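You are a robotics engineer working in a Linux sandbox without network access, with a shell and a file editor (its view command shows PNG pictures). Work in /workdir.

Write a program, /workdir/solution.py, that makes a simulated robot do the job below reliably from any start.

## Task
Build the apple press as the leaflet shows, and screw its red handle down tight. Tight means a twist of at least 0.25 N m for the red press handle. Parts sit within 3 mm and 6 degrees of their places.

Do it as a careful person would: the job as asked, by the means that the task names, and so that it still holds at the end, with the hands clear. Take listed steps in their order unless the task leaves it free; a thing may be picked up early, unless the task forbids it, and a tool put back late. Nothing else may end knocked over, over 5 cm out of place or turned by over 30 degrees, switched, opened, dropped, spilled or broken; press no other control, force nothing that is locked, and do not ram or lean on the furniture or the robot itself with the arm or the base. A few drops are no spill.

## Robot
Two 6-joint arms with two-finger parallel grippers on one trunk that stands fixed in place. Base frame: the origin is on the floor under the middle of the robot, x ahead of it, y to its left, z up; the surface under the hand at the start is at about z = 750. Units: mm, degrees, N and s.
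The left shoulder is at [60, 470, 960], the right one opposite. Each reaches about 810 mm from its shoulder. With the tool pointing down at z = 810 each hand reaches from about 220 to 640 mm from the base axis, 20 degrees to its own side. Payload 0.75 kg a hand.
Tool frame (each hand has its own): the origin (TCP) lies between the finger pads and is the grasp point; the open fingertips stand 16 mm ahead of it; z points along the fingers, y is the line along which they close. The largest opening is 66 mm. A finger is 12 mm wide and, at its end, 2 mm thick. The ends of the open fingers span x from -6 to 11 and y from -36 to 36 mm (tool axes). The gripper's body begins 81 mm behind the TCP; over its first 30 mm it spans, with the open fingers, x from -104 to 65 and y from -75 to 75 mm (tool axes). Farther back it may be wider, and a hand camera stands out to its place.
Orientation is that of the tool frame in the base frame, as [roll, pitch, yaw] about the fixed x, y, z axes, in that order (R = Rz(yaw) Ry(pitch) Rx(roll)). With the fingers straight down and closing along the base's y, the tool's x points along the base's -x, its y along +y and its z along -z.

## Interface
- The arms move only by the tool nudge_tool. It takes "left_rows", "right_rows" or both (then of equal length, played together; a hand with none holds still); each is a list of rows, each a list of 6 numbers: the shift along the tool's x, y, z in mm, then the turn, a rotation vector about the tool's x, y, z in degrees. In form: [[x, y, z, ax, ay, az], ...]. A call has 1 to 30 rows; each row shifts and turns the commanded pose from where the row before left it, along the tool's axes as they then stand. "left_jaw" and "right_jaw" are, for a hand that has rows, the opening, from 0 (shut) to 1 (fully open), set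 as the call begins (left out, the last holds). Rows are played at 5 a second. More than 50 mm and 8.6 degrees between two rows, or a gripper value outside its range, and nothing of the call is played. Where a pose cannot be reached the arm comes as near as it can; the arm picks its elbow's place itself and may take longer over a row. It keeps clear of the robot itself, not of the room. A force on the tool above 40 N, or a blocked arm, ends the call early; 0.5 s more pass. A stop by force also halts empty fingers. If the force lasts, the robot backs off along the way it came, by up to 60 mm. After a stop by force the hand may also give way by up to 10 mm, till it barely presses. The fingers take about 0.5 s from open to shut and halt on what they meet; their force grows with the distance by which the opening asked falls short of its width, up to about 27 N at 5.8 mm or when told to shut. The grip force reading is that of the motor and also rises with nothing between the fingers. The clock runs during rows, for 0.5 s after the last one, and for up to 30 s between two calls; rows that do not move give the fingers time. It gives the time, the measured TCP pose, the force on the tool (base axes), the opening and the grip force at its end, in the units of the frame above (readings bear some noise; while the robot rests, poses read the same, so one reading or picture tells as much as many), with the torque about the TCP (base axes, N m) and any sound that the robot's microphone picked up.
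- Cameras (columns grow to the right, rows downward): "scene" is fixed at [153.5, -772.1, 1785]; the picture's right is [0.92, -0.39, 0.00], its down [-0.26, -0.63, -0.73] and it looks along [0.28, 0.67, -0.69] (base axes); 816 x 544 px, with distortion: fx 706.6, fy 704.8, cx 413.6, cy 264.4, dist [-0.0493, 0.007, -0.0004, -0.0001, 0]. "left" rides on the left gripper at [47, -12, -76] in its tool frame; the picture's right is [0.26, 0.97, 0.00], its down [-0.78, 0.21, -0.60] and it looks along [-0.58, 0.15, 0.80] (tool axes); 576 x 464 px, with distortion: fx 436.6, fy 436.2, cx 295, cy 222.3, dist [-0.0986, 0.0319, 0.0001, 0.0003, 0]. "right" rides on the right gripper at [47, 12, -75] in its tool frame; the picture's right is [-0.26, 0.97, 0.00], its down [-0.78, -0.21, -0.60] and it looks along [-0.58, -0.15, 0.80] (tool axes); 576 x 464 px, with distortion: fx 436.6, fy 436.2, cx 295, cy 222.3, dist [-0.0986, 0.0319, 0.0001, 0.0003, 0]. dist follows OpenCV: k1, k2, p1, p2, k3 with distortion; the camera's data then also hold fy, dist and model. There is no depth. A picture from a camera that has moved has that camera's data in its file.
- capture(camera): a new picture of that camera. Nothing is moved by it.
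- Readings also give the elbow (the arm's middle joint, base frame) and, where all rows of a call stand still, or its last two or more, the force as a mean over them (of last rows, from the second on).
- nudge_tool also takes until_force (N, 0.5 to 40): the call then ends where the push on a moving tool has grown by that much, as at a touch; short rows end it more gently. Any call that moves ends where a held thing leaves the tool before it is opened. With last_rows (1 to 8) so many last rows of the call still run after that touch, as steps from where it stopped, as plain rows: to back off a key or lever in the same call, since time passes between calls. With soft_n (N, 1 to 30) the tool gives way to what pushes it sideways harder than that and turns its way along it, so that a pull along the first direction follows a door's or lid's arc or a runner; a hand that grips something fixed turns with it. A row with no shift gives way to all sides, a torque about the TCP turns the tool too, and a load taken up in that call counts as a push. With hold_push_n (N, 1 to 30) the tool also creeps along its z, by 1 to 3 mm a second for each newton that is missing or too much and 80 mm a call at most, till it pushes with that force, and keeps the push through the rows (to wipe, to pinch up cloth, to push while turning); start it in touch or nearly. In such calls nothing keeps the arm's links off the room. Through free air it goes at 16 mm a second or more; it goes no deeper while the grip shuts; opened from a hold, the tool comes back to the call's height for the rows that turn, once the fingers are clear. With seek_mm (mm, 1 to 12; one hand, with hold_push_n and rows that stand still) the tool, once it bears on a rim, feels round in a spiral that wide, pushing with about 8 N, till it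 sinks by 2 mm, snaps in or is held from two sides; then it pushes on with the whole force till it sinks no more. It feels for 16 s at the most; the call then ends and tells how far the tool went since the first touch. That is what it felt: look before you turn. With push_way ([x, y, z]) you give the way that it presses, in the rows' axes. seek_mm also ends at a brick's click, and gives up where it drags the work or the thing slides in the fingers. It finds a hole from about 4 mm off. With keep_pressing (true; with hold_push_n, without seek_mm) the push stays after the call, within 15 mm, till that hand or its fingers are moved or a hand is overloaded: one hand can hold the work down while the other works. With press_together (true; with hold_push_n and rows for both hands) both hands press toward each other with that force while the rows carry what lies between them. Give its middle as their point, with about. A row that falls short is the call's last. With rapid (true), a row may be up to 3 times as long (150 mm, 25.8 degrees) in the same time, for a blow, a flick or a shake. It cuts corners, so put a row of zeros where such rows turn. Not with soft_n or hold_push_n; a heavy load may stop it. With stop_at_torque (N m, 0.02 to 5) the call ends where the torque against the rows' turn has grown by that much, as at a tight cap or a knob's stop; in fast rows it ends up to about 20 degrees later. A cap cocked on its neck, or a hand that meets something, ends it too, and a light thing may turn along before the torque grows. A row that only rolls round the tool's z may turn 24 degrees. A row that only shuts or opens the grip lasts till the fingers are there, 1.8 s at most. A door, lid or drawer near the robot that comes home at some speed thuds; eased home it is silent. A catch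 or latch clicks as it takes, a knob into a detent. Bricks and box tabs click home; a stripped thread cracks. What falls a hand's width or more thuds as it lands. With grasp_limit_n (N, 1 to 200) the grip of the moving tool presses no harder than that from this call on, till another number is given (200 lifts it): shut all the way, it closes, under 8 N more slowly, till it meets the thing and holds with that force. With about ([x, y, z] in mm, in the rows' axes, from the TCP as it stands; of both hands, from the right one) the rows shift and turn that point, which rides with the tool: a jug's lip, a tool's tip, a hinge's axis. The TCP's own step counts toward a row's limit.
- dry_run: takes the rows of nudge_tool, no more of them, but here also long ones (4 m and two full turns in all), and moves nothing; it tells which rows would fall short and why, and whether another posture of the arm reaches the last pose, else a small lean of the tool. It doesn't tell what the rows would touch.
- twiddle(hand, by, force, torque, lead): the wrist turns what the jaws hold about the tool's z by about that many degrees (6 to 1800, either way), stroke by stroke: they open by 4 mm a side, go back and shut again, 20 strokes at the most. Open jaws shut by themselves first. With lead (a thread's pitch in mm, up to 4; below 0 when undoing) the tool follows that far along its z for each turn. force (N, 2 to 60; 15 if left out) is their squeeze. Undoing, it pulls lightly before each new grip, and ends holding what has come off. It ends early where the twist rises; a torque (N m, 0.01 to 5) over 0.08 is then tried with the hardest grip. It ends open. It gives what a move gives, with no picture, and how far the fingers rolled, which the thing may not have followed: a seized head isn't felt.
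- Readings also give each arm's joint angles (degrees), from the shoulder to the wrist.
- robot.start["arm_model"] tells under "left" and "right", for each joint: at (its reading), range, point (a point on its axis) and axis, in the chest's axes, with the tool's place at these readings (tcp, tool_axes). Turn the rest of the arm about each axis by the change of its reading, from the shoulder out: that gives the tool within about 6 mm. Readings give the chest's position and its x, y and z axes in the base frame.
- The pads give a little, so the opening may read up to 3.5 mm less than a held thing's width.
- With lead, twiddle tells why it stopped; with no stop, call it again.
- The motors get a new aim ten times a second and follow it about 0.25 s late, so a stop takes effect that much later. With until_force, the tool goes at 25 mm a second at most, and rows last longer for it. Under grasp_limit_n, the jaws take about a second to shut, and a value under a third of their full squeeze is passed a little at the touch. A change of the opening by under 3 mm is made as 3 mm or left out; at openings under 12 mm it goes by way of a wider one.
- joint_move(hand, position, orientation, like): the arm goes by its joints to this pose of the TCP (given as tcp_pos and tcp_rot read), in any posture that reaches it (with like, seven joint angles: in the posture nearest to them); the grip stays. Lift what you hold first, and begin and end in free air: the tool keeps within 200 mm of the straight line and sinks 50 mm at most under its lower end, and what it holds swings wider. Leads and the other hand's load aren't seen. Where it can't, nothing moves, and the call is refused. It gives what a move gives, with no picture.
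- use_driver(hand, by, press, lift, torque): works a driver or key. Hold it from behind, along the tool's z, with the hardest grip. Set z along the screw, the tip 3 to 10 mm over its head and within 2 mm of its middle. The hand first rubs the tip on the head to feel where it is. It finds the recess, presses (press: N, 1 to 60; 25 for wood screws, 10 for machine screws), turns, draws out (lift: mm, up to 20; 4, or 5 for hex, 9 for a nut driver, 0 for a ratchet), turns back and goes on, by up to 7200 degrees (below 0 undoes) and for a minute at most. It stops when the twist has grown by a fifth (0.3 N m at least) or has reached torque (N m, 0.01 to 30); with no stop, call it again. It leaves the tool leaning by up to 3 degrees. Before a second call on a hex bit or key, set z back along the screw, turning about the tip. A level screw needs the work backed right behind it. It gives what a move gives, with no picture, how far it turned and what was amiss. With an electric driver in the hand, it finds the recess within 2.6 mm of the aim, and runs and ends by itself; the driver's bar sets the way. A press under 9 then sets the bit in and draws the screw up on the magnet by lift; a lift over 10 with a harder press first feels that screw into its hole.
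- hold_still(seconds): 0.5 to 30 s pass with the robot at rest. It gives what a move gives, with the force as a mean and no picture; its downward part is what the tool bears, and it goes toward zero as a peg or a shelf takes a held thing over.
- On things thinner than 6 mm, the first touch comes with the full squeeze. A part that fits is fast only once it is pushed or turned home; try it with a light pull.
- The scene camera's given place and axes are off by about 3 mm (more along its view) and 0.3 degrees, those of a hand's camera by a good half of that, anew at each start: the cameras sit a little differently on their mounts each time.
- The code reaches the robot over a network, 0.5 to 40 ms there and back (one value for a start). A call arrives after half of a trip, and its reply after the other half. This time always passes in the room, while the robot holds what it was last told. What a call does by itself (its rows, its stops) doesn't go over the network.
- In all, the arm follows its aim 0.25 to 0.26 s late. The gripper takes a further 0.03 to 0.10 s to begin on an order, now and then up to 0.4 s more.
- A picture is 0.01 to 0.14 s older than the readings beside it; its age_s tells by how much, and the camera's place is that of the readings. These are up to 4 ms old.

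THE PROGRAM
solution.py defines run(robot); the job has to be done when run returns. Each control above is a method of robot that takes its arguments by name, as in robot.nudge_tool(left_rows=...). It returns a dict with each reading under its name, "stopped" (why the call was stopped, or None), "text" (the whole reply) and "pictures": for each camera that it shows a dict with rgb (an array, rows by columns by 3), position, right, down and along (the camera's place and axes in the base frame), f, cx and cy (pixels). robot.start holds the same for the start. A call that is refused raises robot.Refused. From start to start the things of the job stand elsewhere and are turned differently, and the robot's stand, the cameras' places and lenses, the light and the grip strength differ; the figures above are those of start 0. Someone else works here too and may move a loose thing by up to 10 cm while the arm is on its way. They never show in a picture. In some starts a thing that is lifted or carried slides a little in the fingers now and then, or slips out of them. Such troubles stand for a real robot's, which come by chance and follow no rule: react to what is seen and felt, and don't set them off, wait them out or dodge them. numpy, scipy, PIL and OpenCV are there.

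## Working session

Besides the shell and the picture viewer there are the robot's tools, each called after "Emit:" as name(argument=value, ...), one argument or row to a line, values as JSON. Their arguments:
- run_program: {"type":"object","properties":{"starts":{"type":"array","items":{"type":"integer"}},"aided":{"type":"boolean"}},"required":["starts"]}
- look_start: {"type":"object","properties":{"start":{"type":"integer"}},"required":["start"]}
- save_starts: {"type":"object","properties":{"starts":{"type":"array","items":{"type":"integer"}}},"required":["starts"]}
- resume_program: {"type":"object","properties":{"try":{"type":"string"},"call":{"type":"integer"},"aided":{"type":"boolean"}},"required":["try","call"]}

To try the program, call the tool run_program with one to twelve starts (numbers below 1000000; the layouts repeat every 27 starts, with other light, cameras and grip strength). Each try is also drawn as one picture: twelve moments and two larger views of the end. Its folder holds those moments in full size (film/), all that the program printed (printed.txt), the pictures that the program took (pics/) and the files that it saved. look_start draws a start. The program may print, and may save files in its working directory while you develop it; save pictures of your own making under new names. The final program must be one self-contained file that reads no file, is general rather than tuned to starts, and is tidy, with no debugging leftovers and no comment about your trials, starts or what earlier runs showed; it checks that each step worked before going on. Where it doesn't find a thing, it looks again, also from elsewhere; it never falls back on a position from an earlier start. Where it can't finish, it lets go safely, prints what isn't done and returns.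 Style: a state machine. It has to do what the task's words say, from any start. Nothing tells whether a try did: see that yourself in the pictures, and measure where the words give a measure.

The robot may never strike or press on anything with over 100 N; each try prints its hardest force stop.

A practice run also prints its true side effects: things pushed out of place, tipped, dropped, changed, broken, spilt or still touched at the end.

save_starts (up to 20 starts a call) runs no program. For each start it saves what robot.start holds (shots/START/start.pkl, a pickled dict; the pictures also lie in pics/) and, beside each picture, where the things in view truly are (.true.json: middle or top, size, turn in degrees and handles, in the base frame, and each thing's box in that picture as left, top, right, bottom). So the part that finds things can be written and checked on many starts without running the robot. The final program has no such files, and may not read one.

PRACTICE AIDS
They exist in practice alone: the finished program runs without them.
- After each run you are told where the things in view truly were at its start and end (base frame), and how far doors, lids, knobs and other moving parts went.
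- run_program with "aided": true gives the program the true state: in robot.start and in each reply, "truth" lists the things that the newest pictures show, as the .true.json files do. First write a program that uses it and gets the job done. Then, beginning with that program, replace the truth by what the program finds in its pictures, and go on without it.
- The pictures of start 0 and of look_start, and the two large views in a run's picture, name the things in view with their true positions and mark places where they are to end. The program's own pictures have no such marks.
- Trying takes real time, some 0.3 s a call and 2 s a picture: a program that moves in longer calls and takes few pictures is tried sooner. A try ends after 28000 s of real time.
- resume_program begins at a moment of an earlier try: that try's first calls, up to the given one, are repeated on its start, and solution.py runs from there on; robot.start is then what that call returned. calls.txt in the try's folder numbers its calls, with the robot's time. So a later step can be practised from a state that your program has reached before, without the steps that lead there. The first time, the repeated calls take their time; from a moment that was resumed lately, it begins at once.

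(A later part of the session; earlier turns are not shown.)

```bash
cd /workdir && ls -la . src runs && wc -l src/*.py
```

```text
.:
total 200
drwxr-xr-x  8 agent agent  4096 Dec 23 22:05 .
drwxr-xr-x 22 root  root   4096 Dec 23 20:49 ..
-rw-r--r--  1 agent agent  4116 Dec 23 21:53 bundle.py
-rw-r--r--  1 agent agent 34187 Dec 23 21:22 cal.pkl
-rw-r--r--  1 agent agent   976 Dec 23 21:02 dev.py
-rw-r--r--  1 agent agent  2528 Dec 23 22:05 devv.py
-rw-r--r--  1 agent agent  2056 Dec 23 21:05 ex1.py
-rw-r--r--  1 agent agent  2833 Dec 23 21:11 ex2.py
-rw-r--r--  1 agent agent  2782 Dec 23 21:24 ex3.py
-rw-r--r--  1 agent agent  1523 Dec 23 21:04 kin.py
-rw-r--r--  1 agent agent   675 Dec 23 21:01 mont.py
drwxr-xr-x  2 agent agent  4096 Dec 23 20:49 pics
drwxr-xr-x  8 agent agent  4096 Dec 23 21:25 runs
drwxr-xr-x 42 agent agent  4096 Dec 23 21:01 shots
-rw-r--r--  1 agent agent  4305 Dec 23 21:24 solution.py
drwxr-xr-x  2 agent agent  4096 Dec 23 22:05 src
-rw-r--r--  1 agent agent 13562 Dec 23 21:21 standT.pkl
drwxr-xr-x  3 agent agent  4096 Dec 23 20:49 start0
-rw-r--r--  1 agent agent  1230 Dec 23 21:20 t1.py
-rw-r--r--  1 agent agent  1778 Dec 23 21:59 t10.py
-rw-r--r--  1 agent agent  2291 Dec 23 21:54 t11.py
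-rw-r--r--  1 agent agent   705 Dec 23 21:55 t12.py
-rw-r--r--  1 agent agent  1198 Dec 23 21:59 t13.py
-rw-r--r--  1 agent agent  1274 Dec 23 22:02 t14.py
-rw-r--r--  1 agent agent  1009 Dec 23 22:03 t15.py
-rw-r--r--  1 agent agent  2069 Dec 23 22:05 t16.py
-rw-r--r--  1 agent agent  1154 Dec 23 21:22 t2.py
-rw-r--r--  1 agent agent  1886 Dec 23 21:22 t3.py
-rw-r--r--  1 agent agent   378 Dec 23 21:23 t4.py
-rw-r--r--  1 agent agent  3455 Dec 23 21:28 t5.py
-rw-r--r--  1 agent agent   630 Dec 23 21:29 t6.py
-rw-r--r--  1 agent agent  2288 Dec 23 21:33 t7.py
-rw-r--r--  1 agent agent   661 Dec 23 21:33 t7b.py
-rw-r--r--  1 agent agent  2373 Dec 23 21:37 t8.py
-rw-r--r--  1 agent agent   884 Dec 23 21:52 t9.py
drwxr-xr-x  2 agent agent  4096 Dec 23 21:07 v

runs:
total 32
drwxr-xr-x 8 agent agent 4096 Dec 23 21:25 .
drwxr-xr-x 8 agent agent 4096 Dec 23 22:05 ..
drwxr-xr-x 3 agent agent 4096 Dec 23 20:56 002_start1
drwxr-xr-x 4 agent agent 4096 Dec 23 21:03 004_start0
drwxr-xr-x 4 agent agent 4096 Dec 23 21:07 005_start0
drwxr-xr-x 4 agent agent 4096 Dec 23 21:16 006_start0
drwxr-xr-x 4 agent agent 4096 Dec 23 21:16 006_start2
drwxr-xr-x 4 agent agent 4096 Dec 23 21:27 007_start5

src:
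total 80
drwxr-xr-x 2 agent agent  4096 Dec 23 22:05 .
drwxr-xr-x 8 agent agent  4096 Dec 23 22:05 ..
-rw-r--r-- 1 agent agent  7017 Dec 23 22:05 a_geom.py
-rw-r--r-- 1 agent agent  5542 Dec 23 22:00 b_parts.py
-rw-r--r-- 1 agent agent 11878 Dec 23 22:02 c_vision.py
-rw-r--r-- 1 agent agent  5180 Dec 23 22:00 d_kinematics.py
-rw-r--r-- 1 agent agent  2423 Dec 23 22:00 e_belief.py
-rw-r--r-- 1 agent agent  7706 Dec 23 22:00 f_arm.py
-rw-r--r-- 1 agent agent 13576 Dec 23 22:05 g_bench.py
-rw-r--r-- 1 agent agent  7637 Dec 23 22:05 h_plan.py
  194 src/a_geom.py
  118 src/b_parts.py
  223 src/c_vision.py
  112 src/d_kinematics.py
   70 src/e_belief.py
  159 src/f_arm.py
  252 src/g_bench.py
  142 src/h_plan.py
 1270 total
```

```bash
cd /workdir && cat src/a_geom.py src/b_parts.py
```

```text
"""Builds the apple press: pan, slotted floor, twelve staves, hoop, piston, washer, handle."""
import itertools

import cv2
import numpy as np
from numpy.linalg import inv, norm
from scipy.sparse.csgraph import dijkstra
from scipy.spatial import ConvexHull
from scipy.spatial.transform import Rotation

# ---------------------------------------------------------------- poses (4 x 4, mm and degrees)

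UP = np.array([0.0, 0.0, 1.0])
RAD = np.pi / 180


def pose(p=(0, 0, 0), R=None):
    T = np.eye(4)
    T[:3, 3] = p
    if R is not None:
        T[:3, :3] = R
    return T


def shift(x=0.0, y=0.0, z=0.0):
    return pose((x, y, z))


def turn(axis, degrees):
    c, s = np.cos(degrees * RAD), np.sin(degrees * RAD)
    i, j = {'x': (1, 2), 'y': (2, 0), 'z': (0, 1)}[axis]
    T = np.tile(np.eye(4), np.shape(degrees) + (1, 1))
    T[..., i, i] = T[..., j, j] = c
    T[..., i, j], T[..., j, i] = -s, s
    return T


def apply(T, points):
    if T.ndim == 2:
        return np.asarray(points) @ T[:3, :3].T + T[:3, 3]
    return points @ np.swapaxes(T[..., :3, :3], -1, -2) + T[..., None, :3, 3]


def unit(v):
    return v / np.maximum(norm(v, axis=-1, keepdims=True), 1e-9)


def skew(v):
    return np.array([[0, -v[2], v[1]], [v[2], 0, -v[0]], [-v[1], v[0], 0]])


def small(d):
    """The pose of a twist: three shifts in mm and a rotation vector in degrees."""
    return pose(d[:3], cv2.Rodrigues(np.array(d[3:], float) * RAD)[0])


def twist(T):
    return np.r_[T[:3, 3], Rotation.from_matrix(T[:3, :3]).as_rotvec(degrees=True)]


def adjoint(T):
    """Carries a small twist from the frame T into T's parent frame."""
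    A = np.zeros((6, 6))
    A[:3, :3] = A[3:, 3:] = T[:3, :3]
    A[:3, 3:] = skew(T[:3, 3]) @ T[:3, :3] * RAD
    return A


def blend(A, B, s):
    return A @ small(s * twist(inv(A) @ B))


def wrap(degrees, period=360.0):
    return (degrees + period / 2) % period - period / 2


def yaw_of(T):
    return np.arctan2(T[1, 0] - T[0, 1], T[0, 0] + T[1, 1]) / RAD


def tilt_of(T):
    return np.arccos(np.clip(T[2, 2], -1, 1)) / RAD


# ---------------------------------------------------------------- shapes

def circle(r, z, n=24):
    a = np.arange(n) * 2 * np.pi / n
    return np.c_[r * np.cos(a), r * np.sin(a), np.full(n, float(z))]


def rectangle(w, h, z, corner=0.0):
    if not corner:
        return np.array([[w, h, 0], [-w, h, 0], [-w, -h, 0], [w, -h, 0]]) / 2 + [0, 0, z]
    arc = circle(corner, 0, 16)
    middles = rectangle(w - 2 * corner, h - 2 * corner, z)
    return np.vstack([m + arc[np.arange(4 * k, 4 * k + 5) % 16] for k, m in enumerate(middles)])


def box(x0, x1, y0, y1, z0, z1):
    return np.array(list(itertools.product((x0, x1), (y0, y1), (z0, z1))), float)


class Shape:
    """A body as convex solids (they hide and obstruct) and the edges that a camera sees."""

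    def __init__(self, step=4.0):
        self.step = step
        self.planes, self.first, self.limbs, self.solids = np.zeros((0, 4)), [], [], []
        self.points, self.tangents, self.corners = (np.zeros((0, 3)) for _ in range(3))

    def solid(self, *corners):
        corners = np.vstack(corners)
        hull = ConvexHull(corners)
        self.first.append(len(self.planes))
        self.planes = np.vstack([self.planes, np.unique(hull.equations.round(4), axis=0)])
        self.solids.append(corners[hull.vertices])
        self.corners = np.vstack(self.solids)
        self.middle = (self.corners.min(axis=0) + self.corners.max(axis=0)) / 2
        self.radius = norm(self.corners - self.middle, axis=1).max()
        return self

    def edge(self, points, tangents):
        self.points = np.vstack([self.points, points])
        self.tangents = np.vstack([self.tangents, unit(np.broadcast_to(tangents, points.shape))])
        return self

    def line(self, a, b):
        a, b = np.asarray(a, float), np.asarray(b, float)
        n = max(1, round(norm(b - a) / self.step))
        return self.edge(a + (np.arange(n)[:, None] + 0.5) / n * (b - a), b - a)

    def loop(self, corners):
        for a, b in zip(corners, np.roll(corners, -1, axis=0)):
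            self.line(a, b)
        return self

    def rim(self, r, z):
        points = circle(r, z, max(16, round(2 * np.pi * r / self.step)))
        return self.edge(points, np.cross(UP, points))

    def sides(self, low, high):
        for a, b in zip(low, high):
            self.line(a, b)
        return self

    def rod(self, r0, z0, r1, z1, T=np.eye(4)):
        """A round side whose ends are no edges."""
        self.limbs.append((r0, z0, r1, z1, T))
        return self.solid(apply(T, circle(r0, z0)), apply(T, circle(r1, z1)))

    def drum(self, r, z0, z1, top=None):
        top = r if top is None else top
        return self.rim(r, z0).rim(top, z1).rod(r, z0, top, z1)

    def ring(self, r, bore, z0, z1):
        self.rim(r, z0).rim(r, z1).rim(bore, z0).rim(bore, z1).limbs.append((r, z0, r, z1, np.eye(4)))
        rings = [circle(r, z0), circle(r, z1), circle(bore * 1.009, z0), circle(bore * 1.009, z1)]
        for k in range(24):
            self.solid(*[ring[[k - 1, k]] for ring in rings])
        return self

    def outline(self, eye):
        """Points and tangents of all edges, with the limbs of round sides as seen from eye."""
        points, tangents = [self.points], [self.tangents]
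        for r0, z0, r1, z1, T in self.limbs:
            x, y, z = (eye - T[:3, 3]) @ T[:3, :3]
            r = r0 + (r1 - r0) * (z - z0) / (z1 - z0)
            if abs(r) >= np.hypot(x, y):
                continue
            n = max(1, round((z1 - z0) / self.step))
            for a in np.arctan2(y, x) + np.array([1, -1]) * np.arccos(r / np.hypot(x, y)):
                low, high = apply(T, [[r0 * np.cos(a), r0 * np.sin(a), z0], [r1 * np.cos(a), r1 * np.sin(a), z1]])
                points.append(low + (np.arange(n)[:, None] + 0.5) / n * (high - low))
                tangents.append(np.tile(unit(high - low), (n, 1)))
        return np.vstack(points), np.vstack(tangents)

    def distance(self, points):
        heights = points @ self.planes[:, :3].T + self.planes[:, 3]
        return np.maximum.reduceat(heights, self.first, axis=1).min(axis=1)

    def hides(self, eye, points, grow):
        """Which points lie behind the solids, each grown by grow mm, as seen from eye."""
        way = points - eye
        nearest = np.clip(way @ (self.middle - eye) / (way ** 2).sum(axis=1), 0, 1)
        hidden = norm(eye + nearest[:, None] * way - self.middle, axis=1) < self.radius + 2 * abs(grow)
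        if hidden.any():
            rate = way[hidden] @ self.planes[:, :3].T
            rate[np.abs(rate) < 1e-9] = 1e-9
            at = (grow - self.planes[:, :3] @ eye - self.planes[:, 3]) / rate
            enter = np.maximum.reduceat(np.where(rate < 0, at, 0.0), self.first, axis=1)
            leave = np.minimum.reduceat(np.where(rate > 0, at, 1.0), self.first, axis=1)
            hidden[hidden] = (np.maximum(enter, 0) < np.minimum(leave, 1)).any(axis=1)
        return hidden


# ---------------------------------------------------------------- the kit (z = 0 under each part)

TABLE, MAT = 750.0, 12.0
SPINDLE, COLLAR = 168.0, 60.0
SLOTS = [turn('z', 30 * k) @ shift(52.0) for k in range(12)]
HOLES = [shift(55 * i - 27.5, 45 * j - 112.5) for j in range(6) for i in range(2)]
RACK = 18.0
SEATS = {'pan': 27.7, 'floor': 31.2, 'stave': 33.0, 'hoop': 112.0, 'piston': 61.2, 'washer': 143.2,
         'handle': 153.2}


def mat_shape():
    low, high = rectangle(340, 846, -MAT), rectangle(340, 846, 0)
    return Shape(12).solid(low, high).loop(high)


def stand_shape():
    foot, side, top = rectangle(163, 163, 0, 26.1), rectangle(163, 163, 2.4, 26.1), rectangle(155, 155, 9.3, 22.1)
    low, high = rectangle(18.2, 18.2, 27.7), rectangle(18.2, 18.2, 54.8)
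    shape = Shape().solid(foot, side, top).loop(side).loop(top).drum(66.2, 9.3, 27.7, 58.3)
    shape.solid(low, high, rectangle(11, 11, COLLAR)).loop(low).loop(high).sides(low, high)
    return shape.rod(5.85, COLLAR, 5.85, SPINDLE - 2.2).rod(5.85, SPINDLE - 2.2, 3.96, SPINDLE).rim(3.96, SPINDLE)


def rack_shape():
    top = rectangle(84.2, 269.2, RACK, 12.2)
    shape = Shape().solid(rectangle(84.2, 269.2, 0, 12.2), top).loop(top)
    for hole in HOLES:
        shape.loop(apply(hole, rectangle(11.5, 23.6, RACK)))
    return shape


def stave_shape(shape=None, T=np.eye(4)):
    foot, low, high, top = (apply(T, rectangle(*r)) for r in ((4.6, 16.6, 0), (8, 20, 2.2), (8, 20, 87.8), (4.6, 16.6, 90)))
    return (shape or Shape(3)).solid(foot, low, high, top).loop(foot).loop(low).loop(high).loop(top).sides(low, high)


def full_rack_shape():
    shape = rack_shape()
    for hole in HOLES:
        stave_shape(shape, hole)
    return shape


def pan_shape():
    shape = Shape().ring(80, 76.3, 3.6, 20).solid(circle(80, 0), circle(80, 3.6)).loop(rectangle(18.6, 18.6, 3.6))
    lower = np.abs(np.hypot(*shape.points[:, :2].T) - 80) < 0.1
    shape.points[lower & (shape.points[:, 2] < 4), 2] = 0
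    for y in (-11.2, -9.7, 9.7, 11.2):
        shape.line((80, y, 19), (107.5, y, 19))
    return shape.solid(box(79, 107.5, -11.2, 11.2, 4, 19))


def floor_shape():
    shape = Shape(3).drum(65.7, 0, 16).drum(17.4, 16, 30).loop(rectangle(18.6, 18.6, 30))
    for slot in SLOTS:
        shape.loop(apply(slot, rectangle(10.65, 22.7, 16)))
    return shape


def handle_shape():
    shape = Shape(2.5).rim(14.4, 0).rod(14.4, 0, 14.4, 27).rim(14.2, 27.6).solid(circle(14.2, 27), circle(5, 30))
    for way in (90, -90):
        T = shift(z=23.3) @ turn('y', way)
        shape.rod(5.2, 13, 5.2, 45, T).rod(5.2, 45, 3.9, 48.4, T).rod(3.9, 48.4, 1.0, 50, T)
    return shape


def grips(width, lowest, leans, radius=0.0, across=0.0, merit=0.0):
    """Ways to hold a part from above: (tool pose in the part's frame, width, merit).

    The fingers close along the part's x axis, turned by across, and reach down to lowest.
    """
    found = []
    for lean, roll in itertools.product(leans, (0, 180)):
        T = turn('z', across + 90) @ turn('y', 180 + lean) @ turn('z', roll) @ shift(-2.5, 0, -8)
        tips = apply(T, [[-6, 0, 16], [11, 0, 16]])
        found.append((shift(radius, 0, lowest - tips[:, 2].min()) @ T, width, merit - 0.03 * abs(lean)))
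    return found


class Kind:
    """A kind of part: its shape, its colour at some points inside it, and how it can be held."""

    def __init__(self, shape, colour, core, period, kg=0.0, holds=(), sides=15):
        self.shape, self.colour, self.core = shape, colour, np.array(core, float)
        self.period, self.kg, self.holds, self.sides = period, kg, holds, sides


# Colours are ranges of log(red / green) and log(green / blue).
GREY, BLUE, GREEN = (-0.11, 0.11, -0.12, 0.13), (-0.7, -0.08, -0.6, -0.07), (-1.2, -0.11, 0.04, 1.0)
WOOD, BRASS, RED = (0.09, 0.6, 0.12, 0.9), (0.0, 0.55, 0.42, 3.0), (0.5, 3.0, -0.4, 0.45)
LEANS = (0, 12, 22, 32, 42, 52, -12, -22, -32, -42, -52)
ROUND = 0

KINDS = {
    'mat': Kind(mat_shape(), BLUE, [(x, y, 0) for x in (-155, 0, 155) for y in np.linspace(-408, 408, 9)], 180),
    'stand': Kind(stand_shape(), GREEN, np.vstack([circle(40, 27, 8), rectangle(120, 120, 9)]), 90),
    'rack': Kind(rack_shape(), BLUE, [], 180),
    'full rack': Kind(full_rack_shape(), WOOD, [apply(T, (0, 0, z)) for T in HOLES for z in (45, 75)], 180),
    'pan': Kind(pan_shape(), GREY, np.vstack([circle(30, 4, 6), circle(60, 4, 10)]), 360, 0.15,
                grips(3.7, 6, LEANS, radius=78.2)),
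    'floor': Kind(floor_shape(), GREY, np.vstack([circle(30, 16, 6), circle(60, 12, 10)]), 90, 0.15,
                  grips(34.8, 17.5, (46, 52, 58, -46, -52, -58))),
    'stave': Kind(stave_shape(), WOOD, [(0, y, z) for y in (-5, 5) for z in (25, 45, 65, 82)], 180, 0.01,
                  grips(8, 68, LEANS) + grips(20, 77, LEANS, across=90, merit=-1.5), 180),
    'hoop': Kind(Shape().ring(61.8, 43.2, 0, 19.3), GREY, circle(52.5, 19, 16), ROUND, 0.15,
                 grips(18.6, 2.5, LEANS, radius=52.5)),
    'piston': Kind(Shape(3).drum(42, 0, 9).drum(12.85, 9, 82).rim(6.35, 82), GREEN,
                   np.vstack([circle(30, 8, 8), [(0, 0, z) for z in (30, 50, 70)]]), ROUND, 0.1,
                   grips(25.7, 60, LEANS + (62, -62))),
    'washer': Kind(Shape(2).drum(16, 0, 10).rim(7.4, 10), BRASS, circle(11.5, 8, 8), ROUND, 0.04,
                   grips(32, 1.5, LEANS)),
    'handle': Kind(handle_shape(), RED, [(x, 0, 23) for x in (-42, -30, -18, 0, 18, 30, 42)] + [(0, 0, 10)], 180, 0.04,
                   grips(28.8, 6, LEANS, across=90), 180),
}
```

```bash
cd /workdir && cat src/c_vision.py src/d_kinematics.py
```

```text
# ---------------------------------------------------------------- fitting shapes to pictures

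class Picture:
    """A camera picture, its edges, and its projection (points in the camera's frame)."""
    BINS = 12

    def __init__(self, data):
        self.rgb = np.ascontiguousarray(data['rgb'])
        self.height, self.width = self.rgb.shape[:2]
        self.focal = np.array([data['f'], data.get('fy', data['f'])])
        self.centre = np.array([data['cx'], data['cy']])
        self.dist = np.array(data.get('dist', np.zeros(5)), float)
        axes = np.array([data['right'], data['down'], data['along']], float).T
        self.told = pose(data['position'], Rotation.from_matrix(axes).as_matrix())
        self.smooth = cv2.GaussianBlur(self.rgb.astype(np.float32), (0, 0), 0.9)
        self.gx = cv2.Sobel(self.smooth, cv2.CV_32F, 1, 0, scale=1 / 8)
        self.gy = cv2.Sobel(self.smooth, cv2.CV_32F, 0, 1, scale=1 / 8)
        xx, yy, xy = (self.gx ** 2).mean(2), (self.gy ** 2).mean(2), (self.gx * self.gy).mean(2)
        strength = np.sqrt((xx + yy + np.hypot(xx - yy, 2 * xy)) / 2)
        angle = np.arctan2(2 * xy, xx - yy) / 2
        self.faint = max(0.7, 2.3 * float(np.median(strength)))
        nx, ny = 64 * strength * np.cos(angle), 64 * strength * np.sin(angle)
        edges = cv2.Canny(nx.astype(np.int16), ny.astype(np.int16), 64 * self.faint,
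                          64 * 1.7 * self.faint, L2gradient=True) > 0
        self.gaps = np.empty((self.BINS, self.height, self.width), np.uint8)
        for b in range(self.BINS):
            alike = edges & (np.abs(wrap(angle / RAD - b * 180 / self.BINS, 180)) < 17)
            gap = cv2.distanceTransform((~alike).astype(np.uint8), cv2.DIST_L2, 5)
            self.gaps[b] = np.minimum(gap * 4, 255)

    def project(self, points):
        x, y = (points[..., :2] / np.maximum(points[..., 2:], 1.0)).T
        k1, k2, p1, p2, k3 = self.dist
        r2 = np.minimum(x * x + y * y, 1.5)
        gain = 1 + r2 * (k1 + r2 * (k2 + r2 * k3))
        u = x * gain + 2 * p1 * x * y + p2 * (r2 + 2 * x * x)
        v = y * gain + 2 * p2 * x * y + p1 * (r2 + 2 * y * y)
        return np.array([u, v]).T * self.focal + self.centre

    def rays(self, pixels):
        K = np.array([[self.focal[0], 0, self.centre[0]], [0, self.focal[1], self.centre[1]], [0, 0, 1]])
        flat = cv2.undistortPoints(np.array(pixels, float).reshape(-1, 1, 2), K, self.dist)[:, 0]
        return np.c_[flat, np.ones(len(flat))]

    def inside(self, pixels, margin=3):
        return ((pixels >= margin) & (pixels < np.array([self.width, self.height]) - margin - 1)).all(-1)

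    def paint(self, colour, known=()):
        """A map of where the picture has this colour, without the known bodies."""
        red, green, blue = np.moveaxis(np.log(self.smooth + 8), 2, 0)
        a, b = red - green, green - blue
        mask = ((a > colour[0]) & (a < colour[1]) & (b > colour[2]) & (b < colour[3])).astype(np.float32)
        for shape, T, _ in known:
            for corners in shape.solids:
                corners = apply(T, corners)
                if corners[:, 2].min() > 15:
                    cv2.fillConvexPoly(mask, cv2.convexHull(self.project(corners).round().astype(np.int32)), 0)
        return cv2.GaussianBlur(mask, (0, 0), 1.0)

    def share(self, paint, points):
        """For each row of points, the share of them that shows the paint."""
        pixels = self.project(points.reshape(-1, 3))
        seen = self.inside(pixels) & (points[..., 2].ravel() > 15)
        u, v = np.where(seen, pixels.T + 0.5, 0).astype(int)
        return (paint[v, u] * seen).reshape(points.shape[:-1]).mean(axis=-1)

    @staticmethod
    def sample(image, pixels):
        pixels = pixels.astype(np.float32)
        return cv2.remap(image, pixels[..., 0], pixels[..., 1], cv2.INTER_LINEAR,
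                         borderMode=cv2.BORDER_REPLICATE)


class Contour:
    """The visible edges of a shape at the pose T in a picture, and how they move with the pose."""

    def __init__(self, picture, shape, T, others=()):
        eye = inv(T)[:3, 3]
        points, tangents = shape.outline(eye)
        seen = apply(T, points)
        keep = (seen[:, 2] > 15) & picture.inside(picture.project(seen))
        for other, place, grow in [(shape, T, -0.25)] + list(others):
            if keep.any():
                back = inv(place)
                keep[keep] = ~other.hides(back[:3, 3], apply(back, seen[keep]), grow)
        self.picture, self.points, self.tangents = picture, points[keep], tangents[keep]
        self.place(T)
        long = self.length > 0.25 * picture.focal[0] / apply(T, self.points)[:, 2]
        self.points, self.tangents = self.points[long], self.tangents[long]
        self.place(T)

    def __len__(self):
        return len(self.points)

    def place(self, T):
        project, seen = self.picture.project, apply(T, self.points)
        self.pixels = project(seen)
        along = project(seen + self.tangents @ T[:3, :3].T) - self.pixels
        self.length = norm(along, axis=1)
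        self.normals = unit(along)[:, ::-1] * [1, -1]
        self.motion = np.empty((len(seen), 2, 6))
        for k, axis in enumerate(np.eye(3)):
            for column, step in ((k, axis), (k + 3, np.cross(axis, self.points) * RAD)):
                self.motion[:, :, column] = 20 * (project(seen + 0.05 * step @ T[:3, :3].T) - self.pixels)
        self.across = np.einsum('ni,nik->nk', self.normals, self.motion)

    def match(self, twists, scale):
        """For each twist of the pose, the share of the contour that lies on a like edge."""
        picture = self.picture
        some = slice(None, None, 1 + len(self) // 220)
        bins = np.round(np.arctan2(self.normals[some, 1], self.normals[some, 0]) / np.pi * picture.BINS)
        at = self.pixels[some, :, None] + self.motion[some] @ twists.T + 0.5
        u = np.clip(at[:, 0], 0, picture.width - 1).astype(int)
        v = np.clip(at[:, 1], 0, picture.height - 1).astype(int)
        gaps = picture.gaps[bins.astype(int)[:, None] % picture.BINS, v, u]
        return np.exp(-0.5 * (np.arange(256) / 4 / scale) ** 2)[gaps].mean(axis=0)

    def offsets(self, scale):
        """The way to the likeliest edge along each normal (pixels), and its weight."""
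        steps = np.arange(-np.ceil(2.5 * scale) - 1, np.ceil(2.5 * scale) + 1.1, 0.5)
        along = self.normals[:, None, ::-1] * [1, -1]
        at = self.pixels[:, None] + steps[:, None] * self.normals[:, None]
        slope = 0
        for aside in (-1.5, 0, 1.5):
            gx, gy = (Picture.sample(g, at + aside * along) for g in (self.picture.gx, self.picture.gy))
            slope = slope + (gx * self.normals[:, None, :1] + gy * self.normals[:, None, 1:]) / 3
        power = np.sqrt((slope ** 2).mean(axis=2))
        left, mid, right = power[:, :-2], power[:, 1:-1], power[:, 2:]
        peak = (mid >= left) & (mid > right)
        where = steps[1:-1] + 0.25 * (right - left) / np.maximum(2 * mid - left - right, 1e-6) * peak
        clear = mid ** 3 / (mid ** 3 + (1.1 * self.picture.faint) ** 3)
        weight = peak * clear * np.exp(-0.5 * (where / scale) ** 2)
        best = (weight * mid ** 0.3).argmax(axis=1)
        rows = np.arange(len(self))
        return where[rows, best], weight[rows, best]


class Fit:
    """A shape's pose in a picture, refined from a guess under a normal prior about T0."""
    NOISE = 0.5

    def __init__(self, picture, shape, T0, prior, others, guess, scales=(2.5, 1.8, 1.2, 1.0, 1.0)):
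        self.T, self.score, self.merit, self.count = guess, 0.0, -1.0, 0
        self.contour = contour = Contour(picture, shape, guess, others)
        if len(contour) < 8:
            return
        stiffness = inv(prior)
        for scale in scales:
            offset, weight = contour.offsets(scale)
            weighted = contour.across.T * weight / self.NOISE ** 2 / max(1.0, weight.sum() / 40)
            self.information, pull = weighted @ contour.across, weighted @ offset
            off = twist(inv(T0) @ self.T)
            step = np.linalg.solve(self.information + stiffness, pull - stiffness @ off)
            self.T = self.T @ small(step)
            contour.place(self.T)
        self.off = twist(inv(T0) @ self.T)
        self.surprise = self.off @ stiffness @ self.off
        self.weight = contour.offsets(1.0)[1]
        self.score, self.count = self.weight.mean(), len(contour)
        self.merit = self.score - 0.004 * self.surprise


def search(picture, shape, T0, prior, others, rng):
    """The best fit within the prior: annealed sampling on the edge map, then refinement."""
    contour = Contour(picture, shape, T0, others)
    if len(contour) < 8:
        return Fit(picture, shape, T0, prior, others, T0)
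    root, stiffness = np.linalg.cholesky(prior), inv(prior)
    metric = contour.across.T @ contour.across / len(contour)
    extents = np.sqrt(np.maximum(np.linalg.eigvalsh(root.T @ metric @ root), 0))
    scale = 1.5
    while np.prod(np.maximum(1, 2.2 * extents / scale)) > 2500:
        scale *= 1.25
    twists = 1.2 * rng.standard_normal((5000, 6)) @ root.T
    twists[0] = 0
    while True:
        merit = contour.match(twists, scale) - 0.004 * ((twists @ stiffness) * twists).sum(axis=1)
        ranked, best = twists[np.argsort(-merit)[:400]], []
        while len(ranked) and len(best) < 12:
            best.append(ranked[0])
            apart = ranked - ranked[0]
            ranked = ranked[((apart @ metric) * apart).sum(axis=1) > (0.8 * scale) ** 2]
        if scale < 1.2:
            break
        jitter = np.linalg.cholesky(inv(stiffness + metric / (0.45 * scale) ** 2))
        twists = np.repeat(best, 130, axis=0)
        twists += rng.standard_normal(twists.shape) @ jitter.T * (np.arange(len(twists)) % 130 > 0)[:, None]
        scale /= 1.4
    fits = [Fit(picture, shape, T0, prior, others, T0 @ small(d)) for d in best[:4]]
    first = max(fits, key=lambda fit: fit.merit)
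    return Fit(picture, shape, T0, prior, others, first.T, (1.5, 1.0, 1.0))


def scan(picture, view, kind, rests, area, others, rng):
    """Looks for a part all over an area of the room (view: room to camera), lying as in rests.

    Gives (merit, pose in the room) of the best places, best first.
    """
    paint = picture.paint(kind.colour, [body for body in others if body[0].radius < 400])
    step = float(np.clip(kind.shape.radius / 12, 3, 8))
    grid = np.stack(np.meshgrid(np.arange(*area[:2], step), np.arange(*area[2:], step), [0.0]), -1).reshape(-1, 3)
    shares = np.array([picture.share(paint, apply(view, grid[:, None] + apply(rest, kind.core))) for rest in rests])
    around = np.stack(np.meshgrid(*[np.arange(-24, 24.1, 2.0)] * 2, [0.0]), -1).reshape(-1, 3)
    least, seeds = max(0.25, 0.6 * shares.max()), []
    while len(seeds) < 200 and shares.max() > least:
        r, g = np.unravel_index(shares.argmax(), shares.shape)
        shares[r, np.abs(grid - grid[g]).max(axis=1) < 36] = 0
        W = pose(grid[g]) @ rests[r]
        contour = Contour(picture, kind.shape, view @ W, others)
        if len(contour) >= 12:
            scale = max(1.5, 2 * picture.focal[0] / (view @ W)[2, 3])
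            merits = (contour.match(np.c_[around @ W[:3, :3], 0 * around], scale)
                      + 0.5 * picture.share(paint, apply(view, around[:, None] + apply(W, kind.core))))
            seeds.append((merits.max(), pose(around[merits.argmax()]) @ W))
    found = []
    for _, W in sorted(seeds, key=lambda seed: -seed[0])[:6]:
        level = adjoint(pose(R=W[:3, :3].T))
        prior = level @ np.diag(np.square([4, 4, 1.5, 1, 1, 6])) @ level.T
        fit = search(picture, kind.shape, view @ W, prior, others, rng)
        found.append((fit.score + 0.5 * picture.share(paint, apply(fit.T, kind.core)), inv(view) @ fit.T))
    return sorted(found, key=lambda place: -place[0])


# ---------------------------------------------------------------- how the arms are built

SHOULDERS = {'left': np.array([60.0, 470.0, 960.0]), 'right': np.array([60.0, -470.0, 960.0])}
SIGNS = {'left': np.array([-1, 1, 1, -1, 1, -1]), 'right': np.ones(6)}
AXES = 'zyyzyz'
LINKS = [(0, 0, 0), (0, 0, 0), (60, 0, 300), (0, 0, 300), (0, 0, 0), (0, 0, 0)]
HAND = 200.0
LOWEST = np.array([-110.0, -90, 24, -175, -105, -175])
HIGHEST = np.array([110.0, 70, 172, 175, 126, 175])
WIDEST = 66.0
MASSES = [(1, (20, 0, 200), 0.8), (2, (0, 0, 130), 0.35), (3, (0, 0, -50), 0.4),
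          (4, (0, 0, 45), 0.12), (5, (-25, 0, -100), 0.6)]


def frames(side, q):
    """The frames of the six links at the joint angles q; the last is the tool's."""
    T, links = pose(SHOULDERS[side]), []
    for j, (axis, link) in enumerate(zip(AXES, LINKS)):
        T = T @ pose(link) @ turn(axis, q[..., j])
        links.append(T)
    links[-1] = T @ shift(z=HAND)
    return np.stack(links, axis=-3)


def tool_at(side, q):
    return frames(side, q)[..., 5, :, :]


def joints_for(side, T, flip):
    """The joint angles for tool poses T with the wrist bent down or, with flip, up; NaN if too far."""
    wrist = T[..., :3, 3] - HAND * T[..., :3, 2] - SHOULDERS[side]
    upper, fore, kink = np.hypot(60, 300), 300.0, np.arctan2(60, 300)
    bend = ((wrist ** 2).sum(axis=-1) - upper ** 2 - fore ** 2) / (2 * upper * fore)
    bend = np.arccos(np.where(np.abs(bend) < 1, bend, np.nan))
    lean = (np.arctan2(np.hypot(wrist[..., 0], wrist[..., 1]), wrist[..., 2])
            - np.arctan2(fore * np.sin(bend), upper + fore * np.cos(bend)))
    waist = np.arctan2(wrist[..., 1], wrist[..., 0])
    M = turn('y', -(lean + bend) / RAD) @ turn('z', -waist / RAD) @ T
    s = np.where(flip, -1, 1)
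    return np.stack([waist, lean - kink, bend + kink, np.arctan2(s * M[..., 1, 2], s * M[..., 0, 2]),
                     s * np.arccos(np.clip(M[..., 2, 2], -1, 1)),
                     np.arctan2(s * M[..., 2, 1], -s * M[..., 2, 0])], axis=-1) / RAD


def joints_like(side, T, like):
    """The joint angles for T that go on from the posture like, even past a joint's stop."""
    return like + wrap(joints_for(side, T, like[..., 4] < 0) - like)


def slack(q):
    """Degrees left to the nearest joint stop or straight joint; below 0 where q is out of reach."""
    room = np.minimum(q - LOWEST, HIGHEST - q).min(axis=-1)
    return np.nan_to_num(np.minimum(room, np.abs(q[..., 4]) - 6), nan=-90.0)


def jacobian(links):
    """The tool's twist in its own frame for one degree of each joint."""
    back = inv(links[5])
    return np.array([adjoint(back @ T)[:, 3 + 'xyz'.index(axis)] for T, axis in zip(links, AXES)]).T


def gravity_torques(links, loads=()):
    """N m on each joint from the arm's own weight and from loads (link, point, kg)."""
    torques = np.zeros(6)
    axes = np.array([T[:3, 'xyz'.index(axis)] for T, axis in zip(links, AXES)])
    for link, point, mass in [*MASSES, *loads]:
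        levers = (apply(links[link], point) - links[:, :3, 3]) / 1000
        torques[:link + 1] += (axes * np.cross(levers, -9.81 * mass * UP)).sum(axis=1)[:link + 1]
    return torques


def finger_section(x0, x1, thick, z, sign):
    return np.array([[x0, 0, z], [x1, 0, z], [x1, sign * thick, z], [x0, sign * thick, z]], float)


def finger_shape(sign):
    """One finger as a camera sees it, its inner face at y = 0."""
    tip, neck, root, foot = (finger_section(*s, sign) for s in
                             ((0, 10, 2, 15), (-9, 24, 28, -48), (-24, 35, 36, -58), (-28, 33, 36, -81)))
    shape = Shape(3).solid(tip, neck).solid(neck, root, foot)
    return shape.line(tip[0], tip[1]).line(tip[0], neck[0]).line(tip[2], neck[2])


def finger_skin(sign):
    """Points all over one finger and its pad."""
    sections = np.array([[-6, 11, 3, 16], [-6, 13, 8.5, 0], [-10, 24, 28, -48], [-24, 35, 36, -58]])
    skin = Shape()
    for z in (16, 11, 6, 0, -8, -16, -26, -37, -48, -58, -70):
        corners = finger_section(*[np.interp(-z, -sections[:, 3], s) for s in sections.T[:3]], z, sign)
        skin.step = 10 - z / 8
        skin.edge(corners, UP).loop(corners)
    return skin.points


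FINGERS = {sign: finger_shape(sign) for sign in (1, -1)}
FINGER_SKINS = {sign: finger_skin(sign) for sign in (1, -1)}
LINK_SHAPES = {
    1: Shape().solid(box(-40, 40, -45, 45, -130, 110)).solid(box(-25, 25, -25, 25, 110, 270))
    .solid(box(-25, 90, -45, 45, 260, 335)),
    2: Shape().solid(box(-30, 30, -40, 40, 0, 325)),
    5: Shape().solid(box(-36, 36, -76, 76, -112, -81)).solid(box(-32, 32, -36, 36, -240, -112))
    .solid(box(30, 66, -28, 28, -100, -64)).solid(box(-112, -30, -25, 25, -155, -88))}
BALLS = {
    1: [(20, 0, z, 60) for z in (150, 230, 300)],
    2: [(0, 0, z, 48) for z in range(0, 301, 50)],
    5: [(x, y, -98, 24) for x in (-22, 0, 22) for y in (-60, -36, -12, 12, 36, 60)]
    + [(0, 0, z, 45) for z in (-135, -170)] + [(52, y, -82, 24) for y in (-12, 12)]
    + [(-88, 0, -116, 36), (-75, 0, -140, 32), (-48, 0, -130, 26)]}
MOUNTS = {'left': small([47.0, -12.4, -75.3, -31.16, -23.98, 72.39]),
          'right': small([47.3, 12.3, -74.9, -25.69, -33.39, 100.77])}
```

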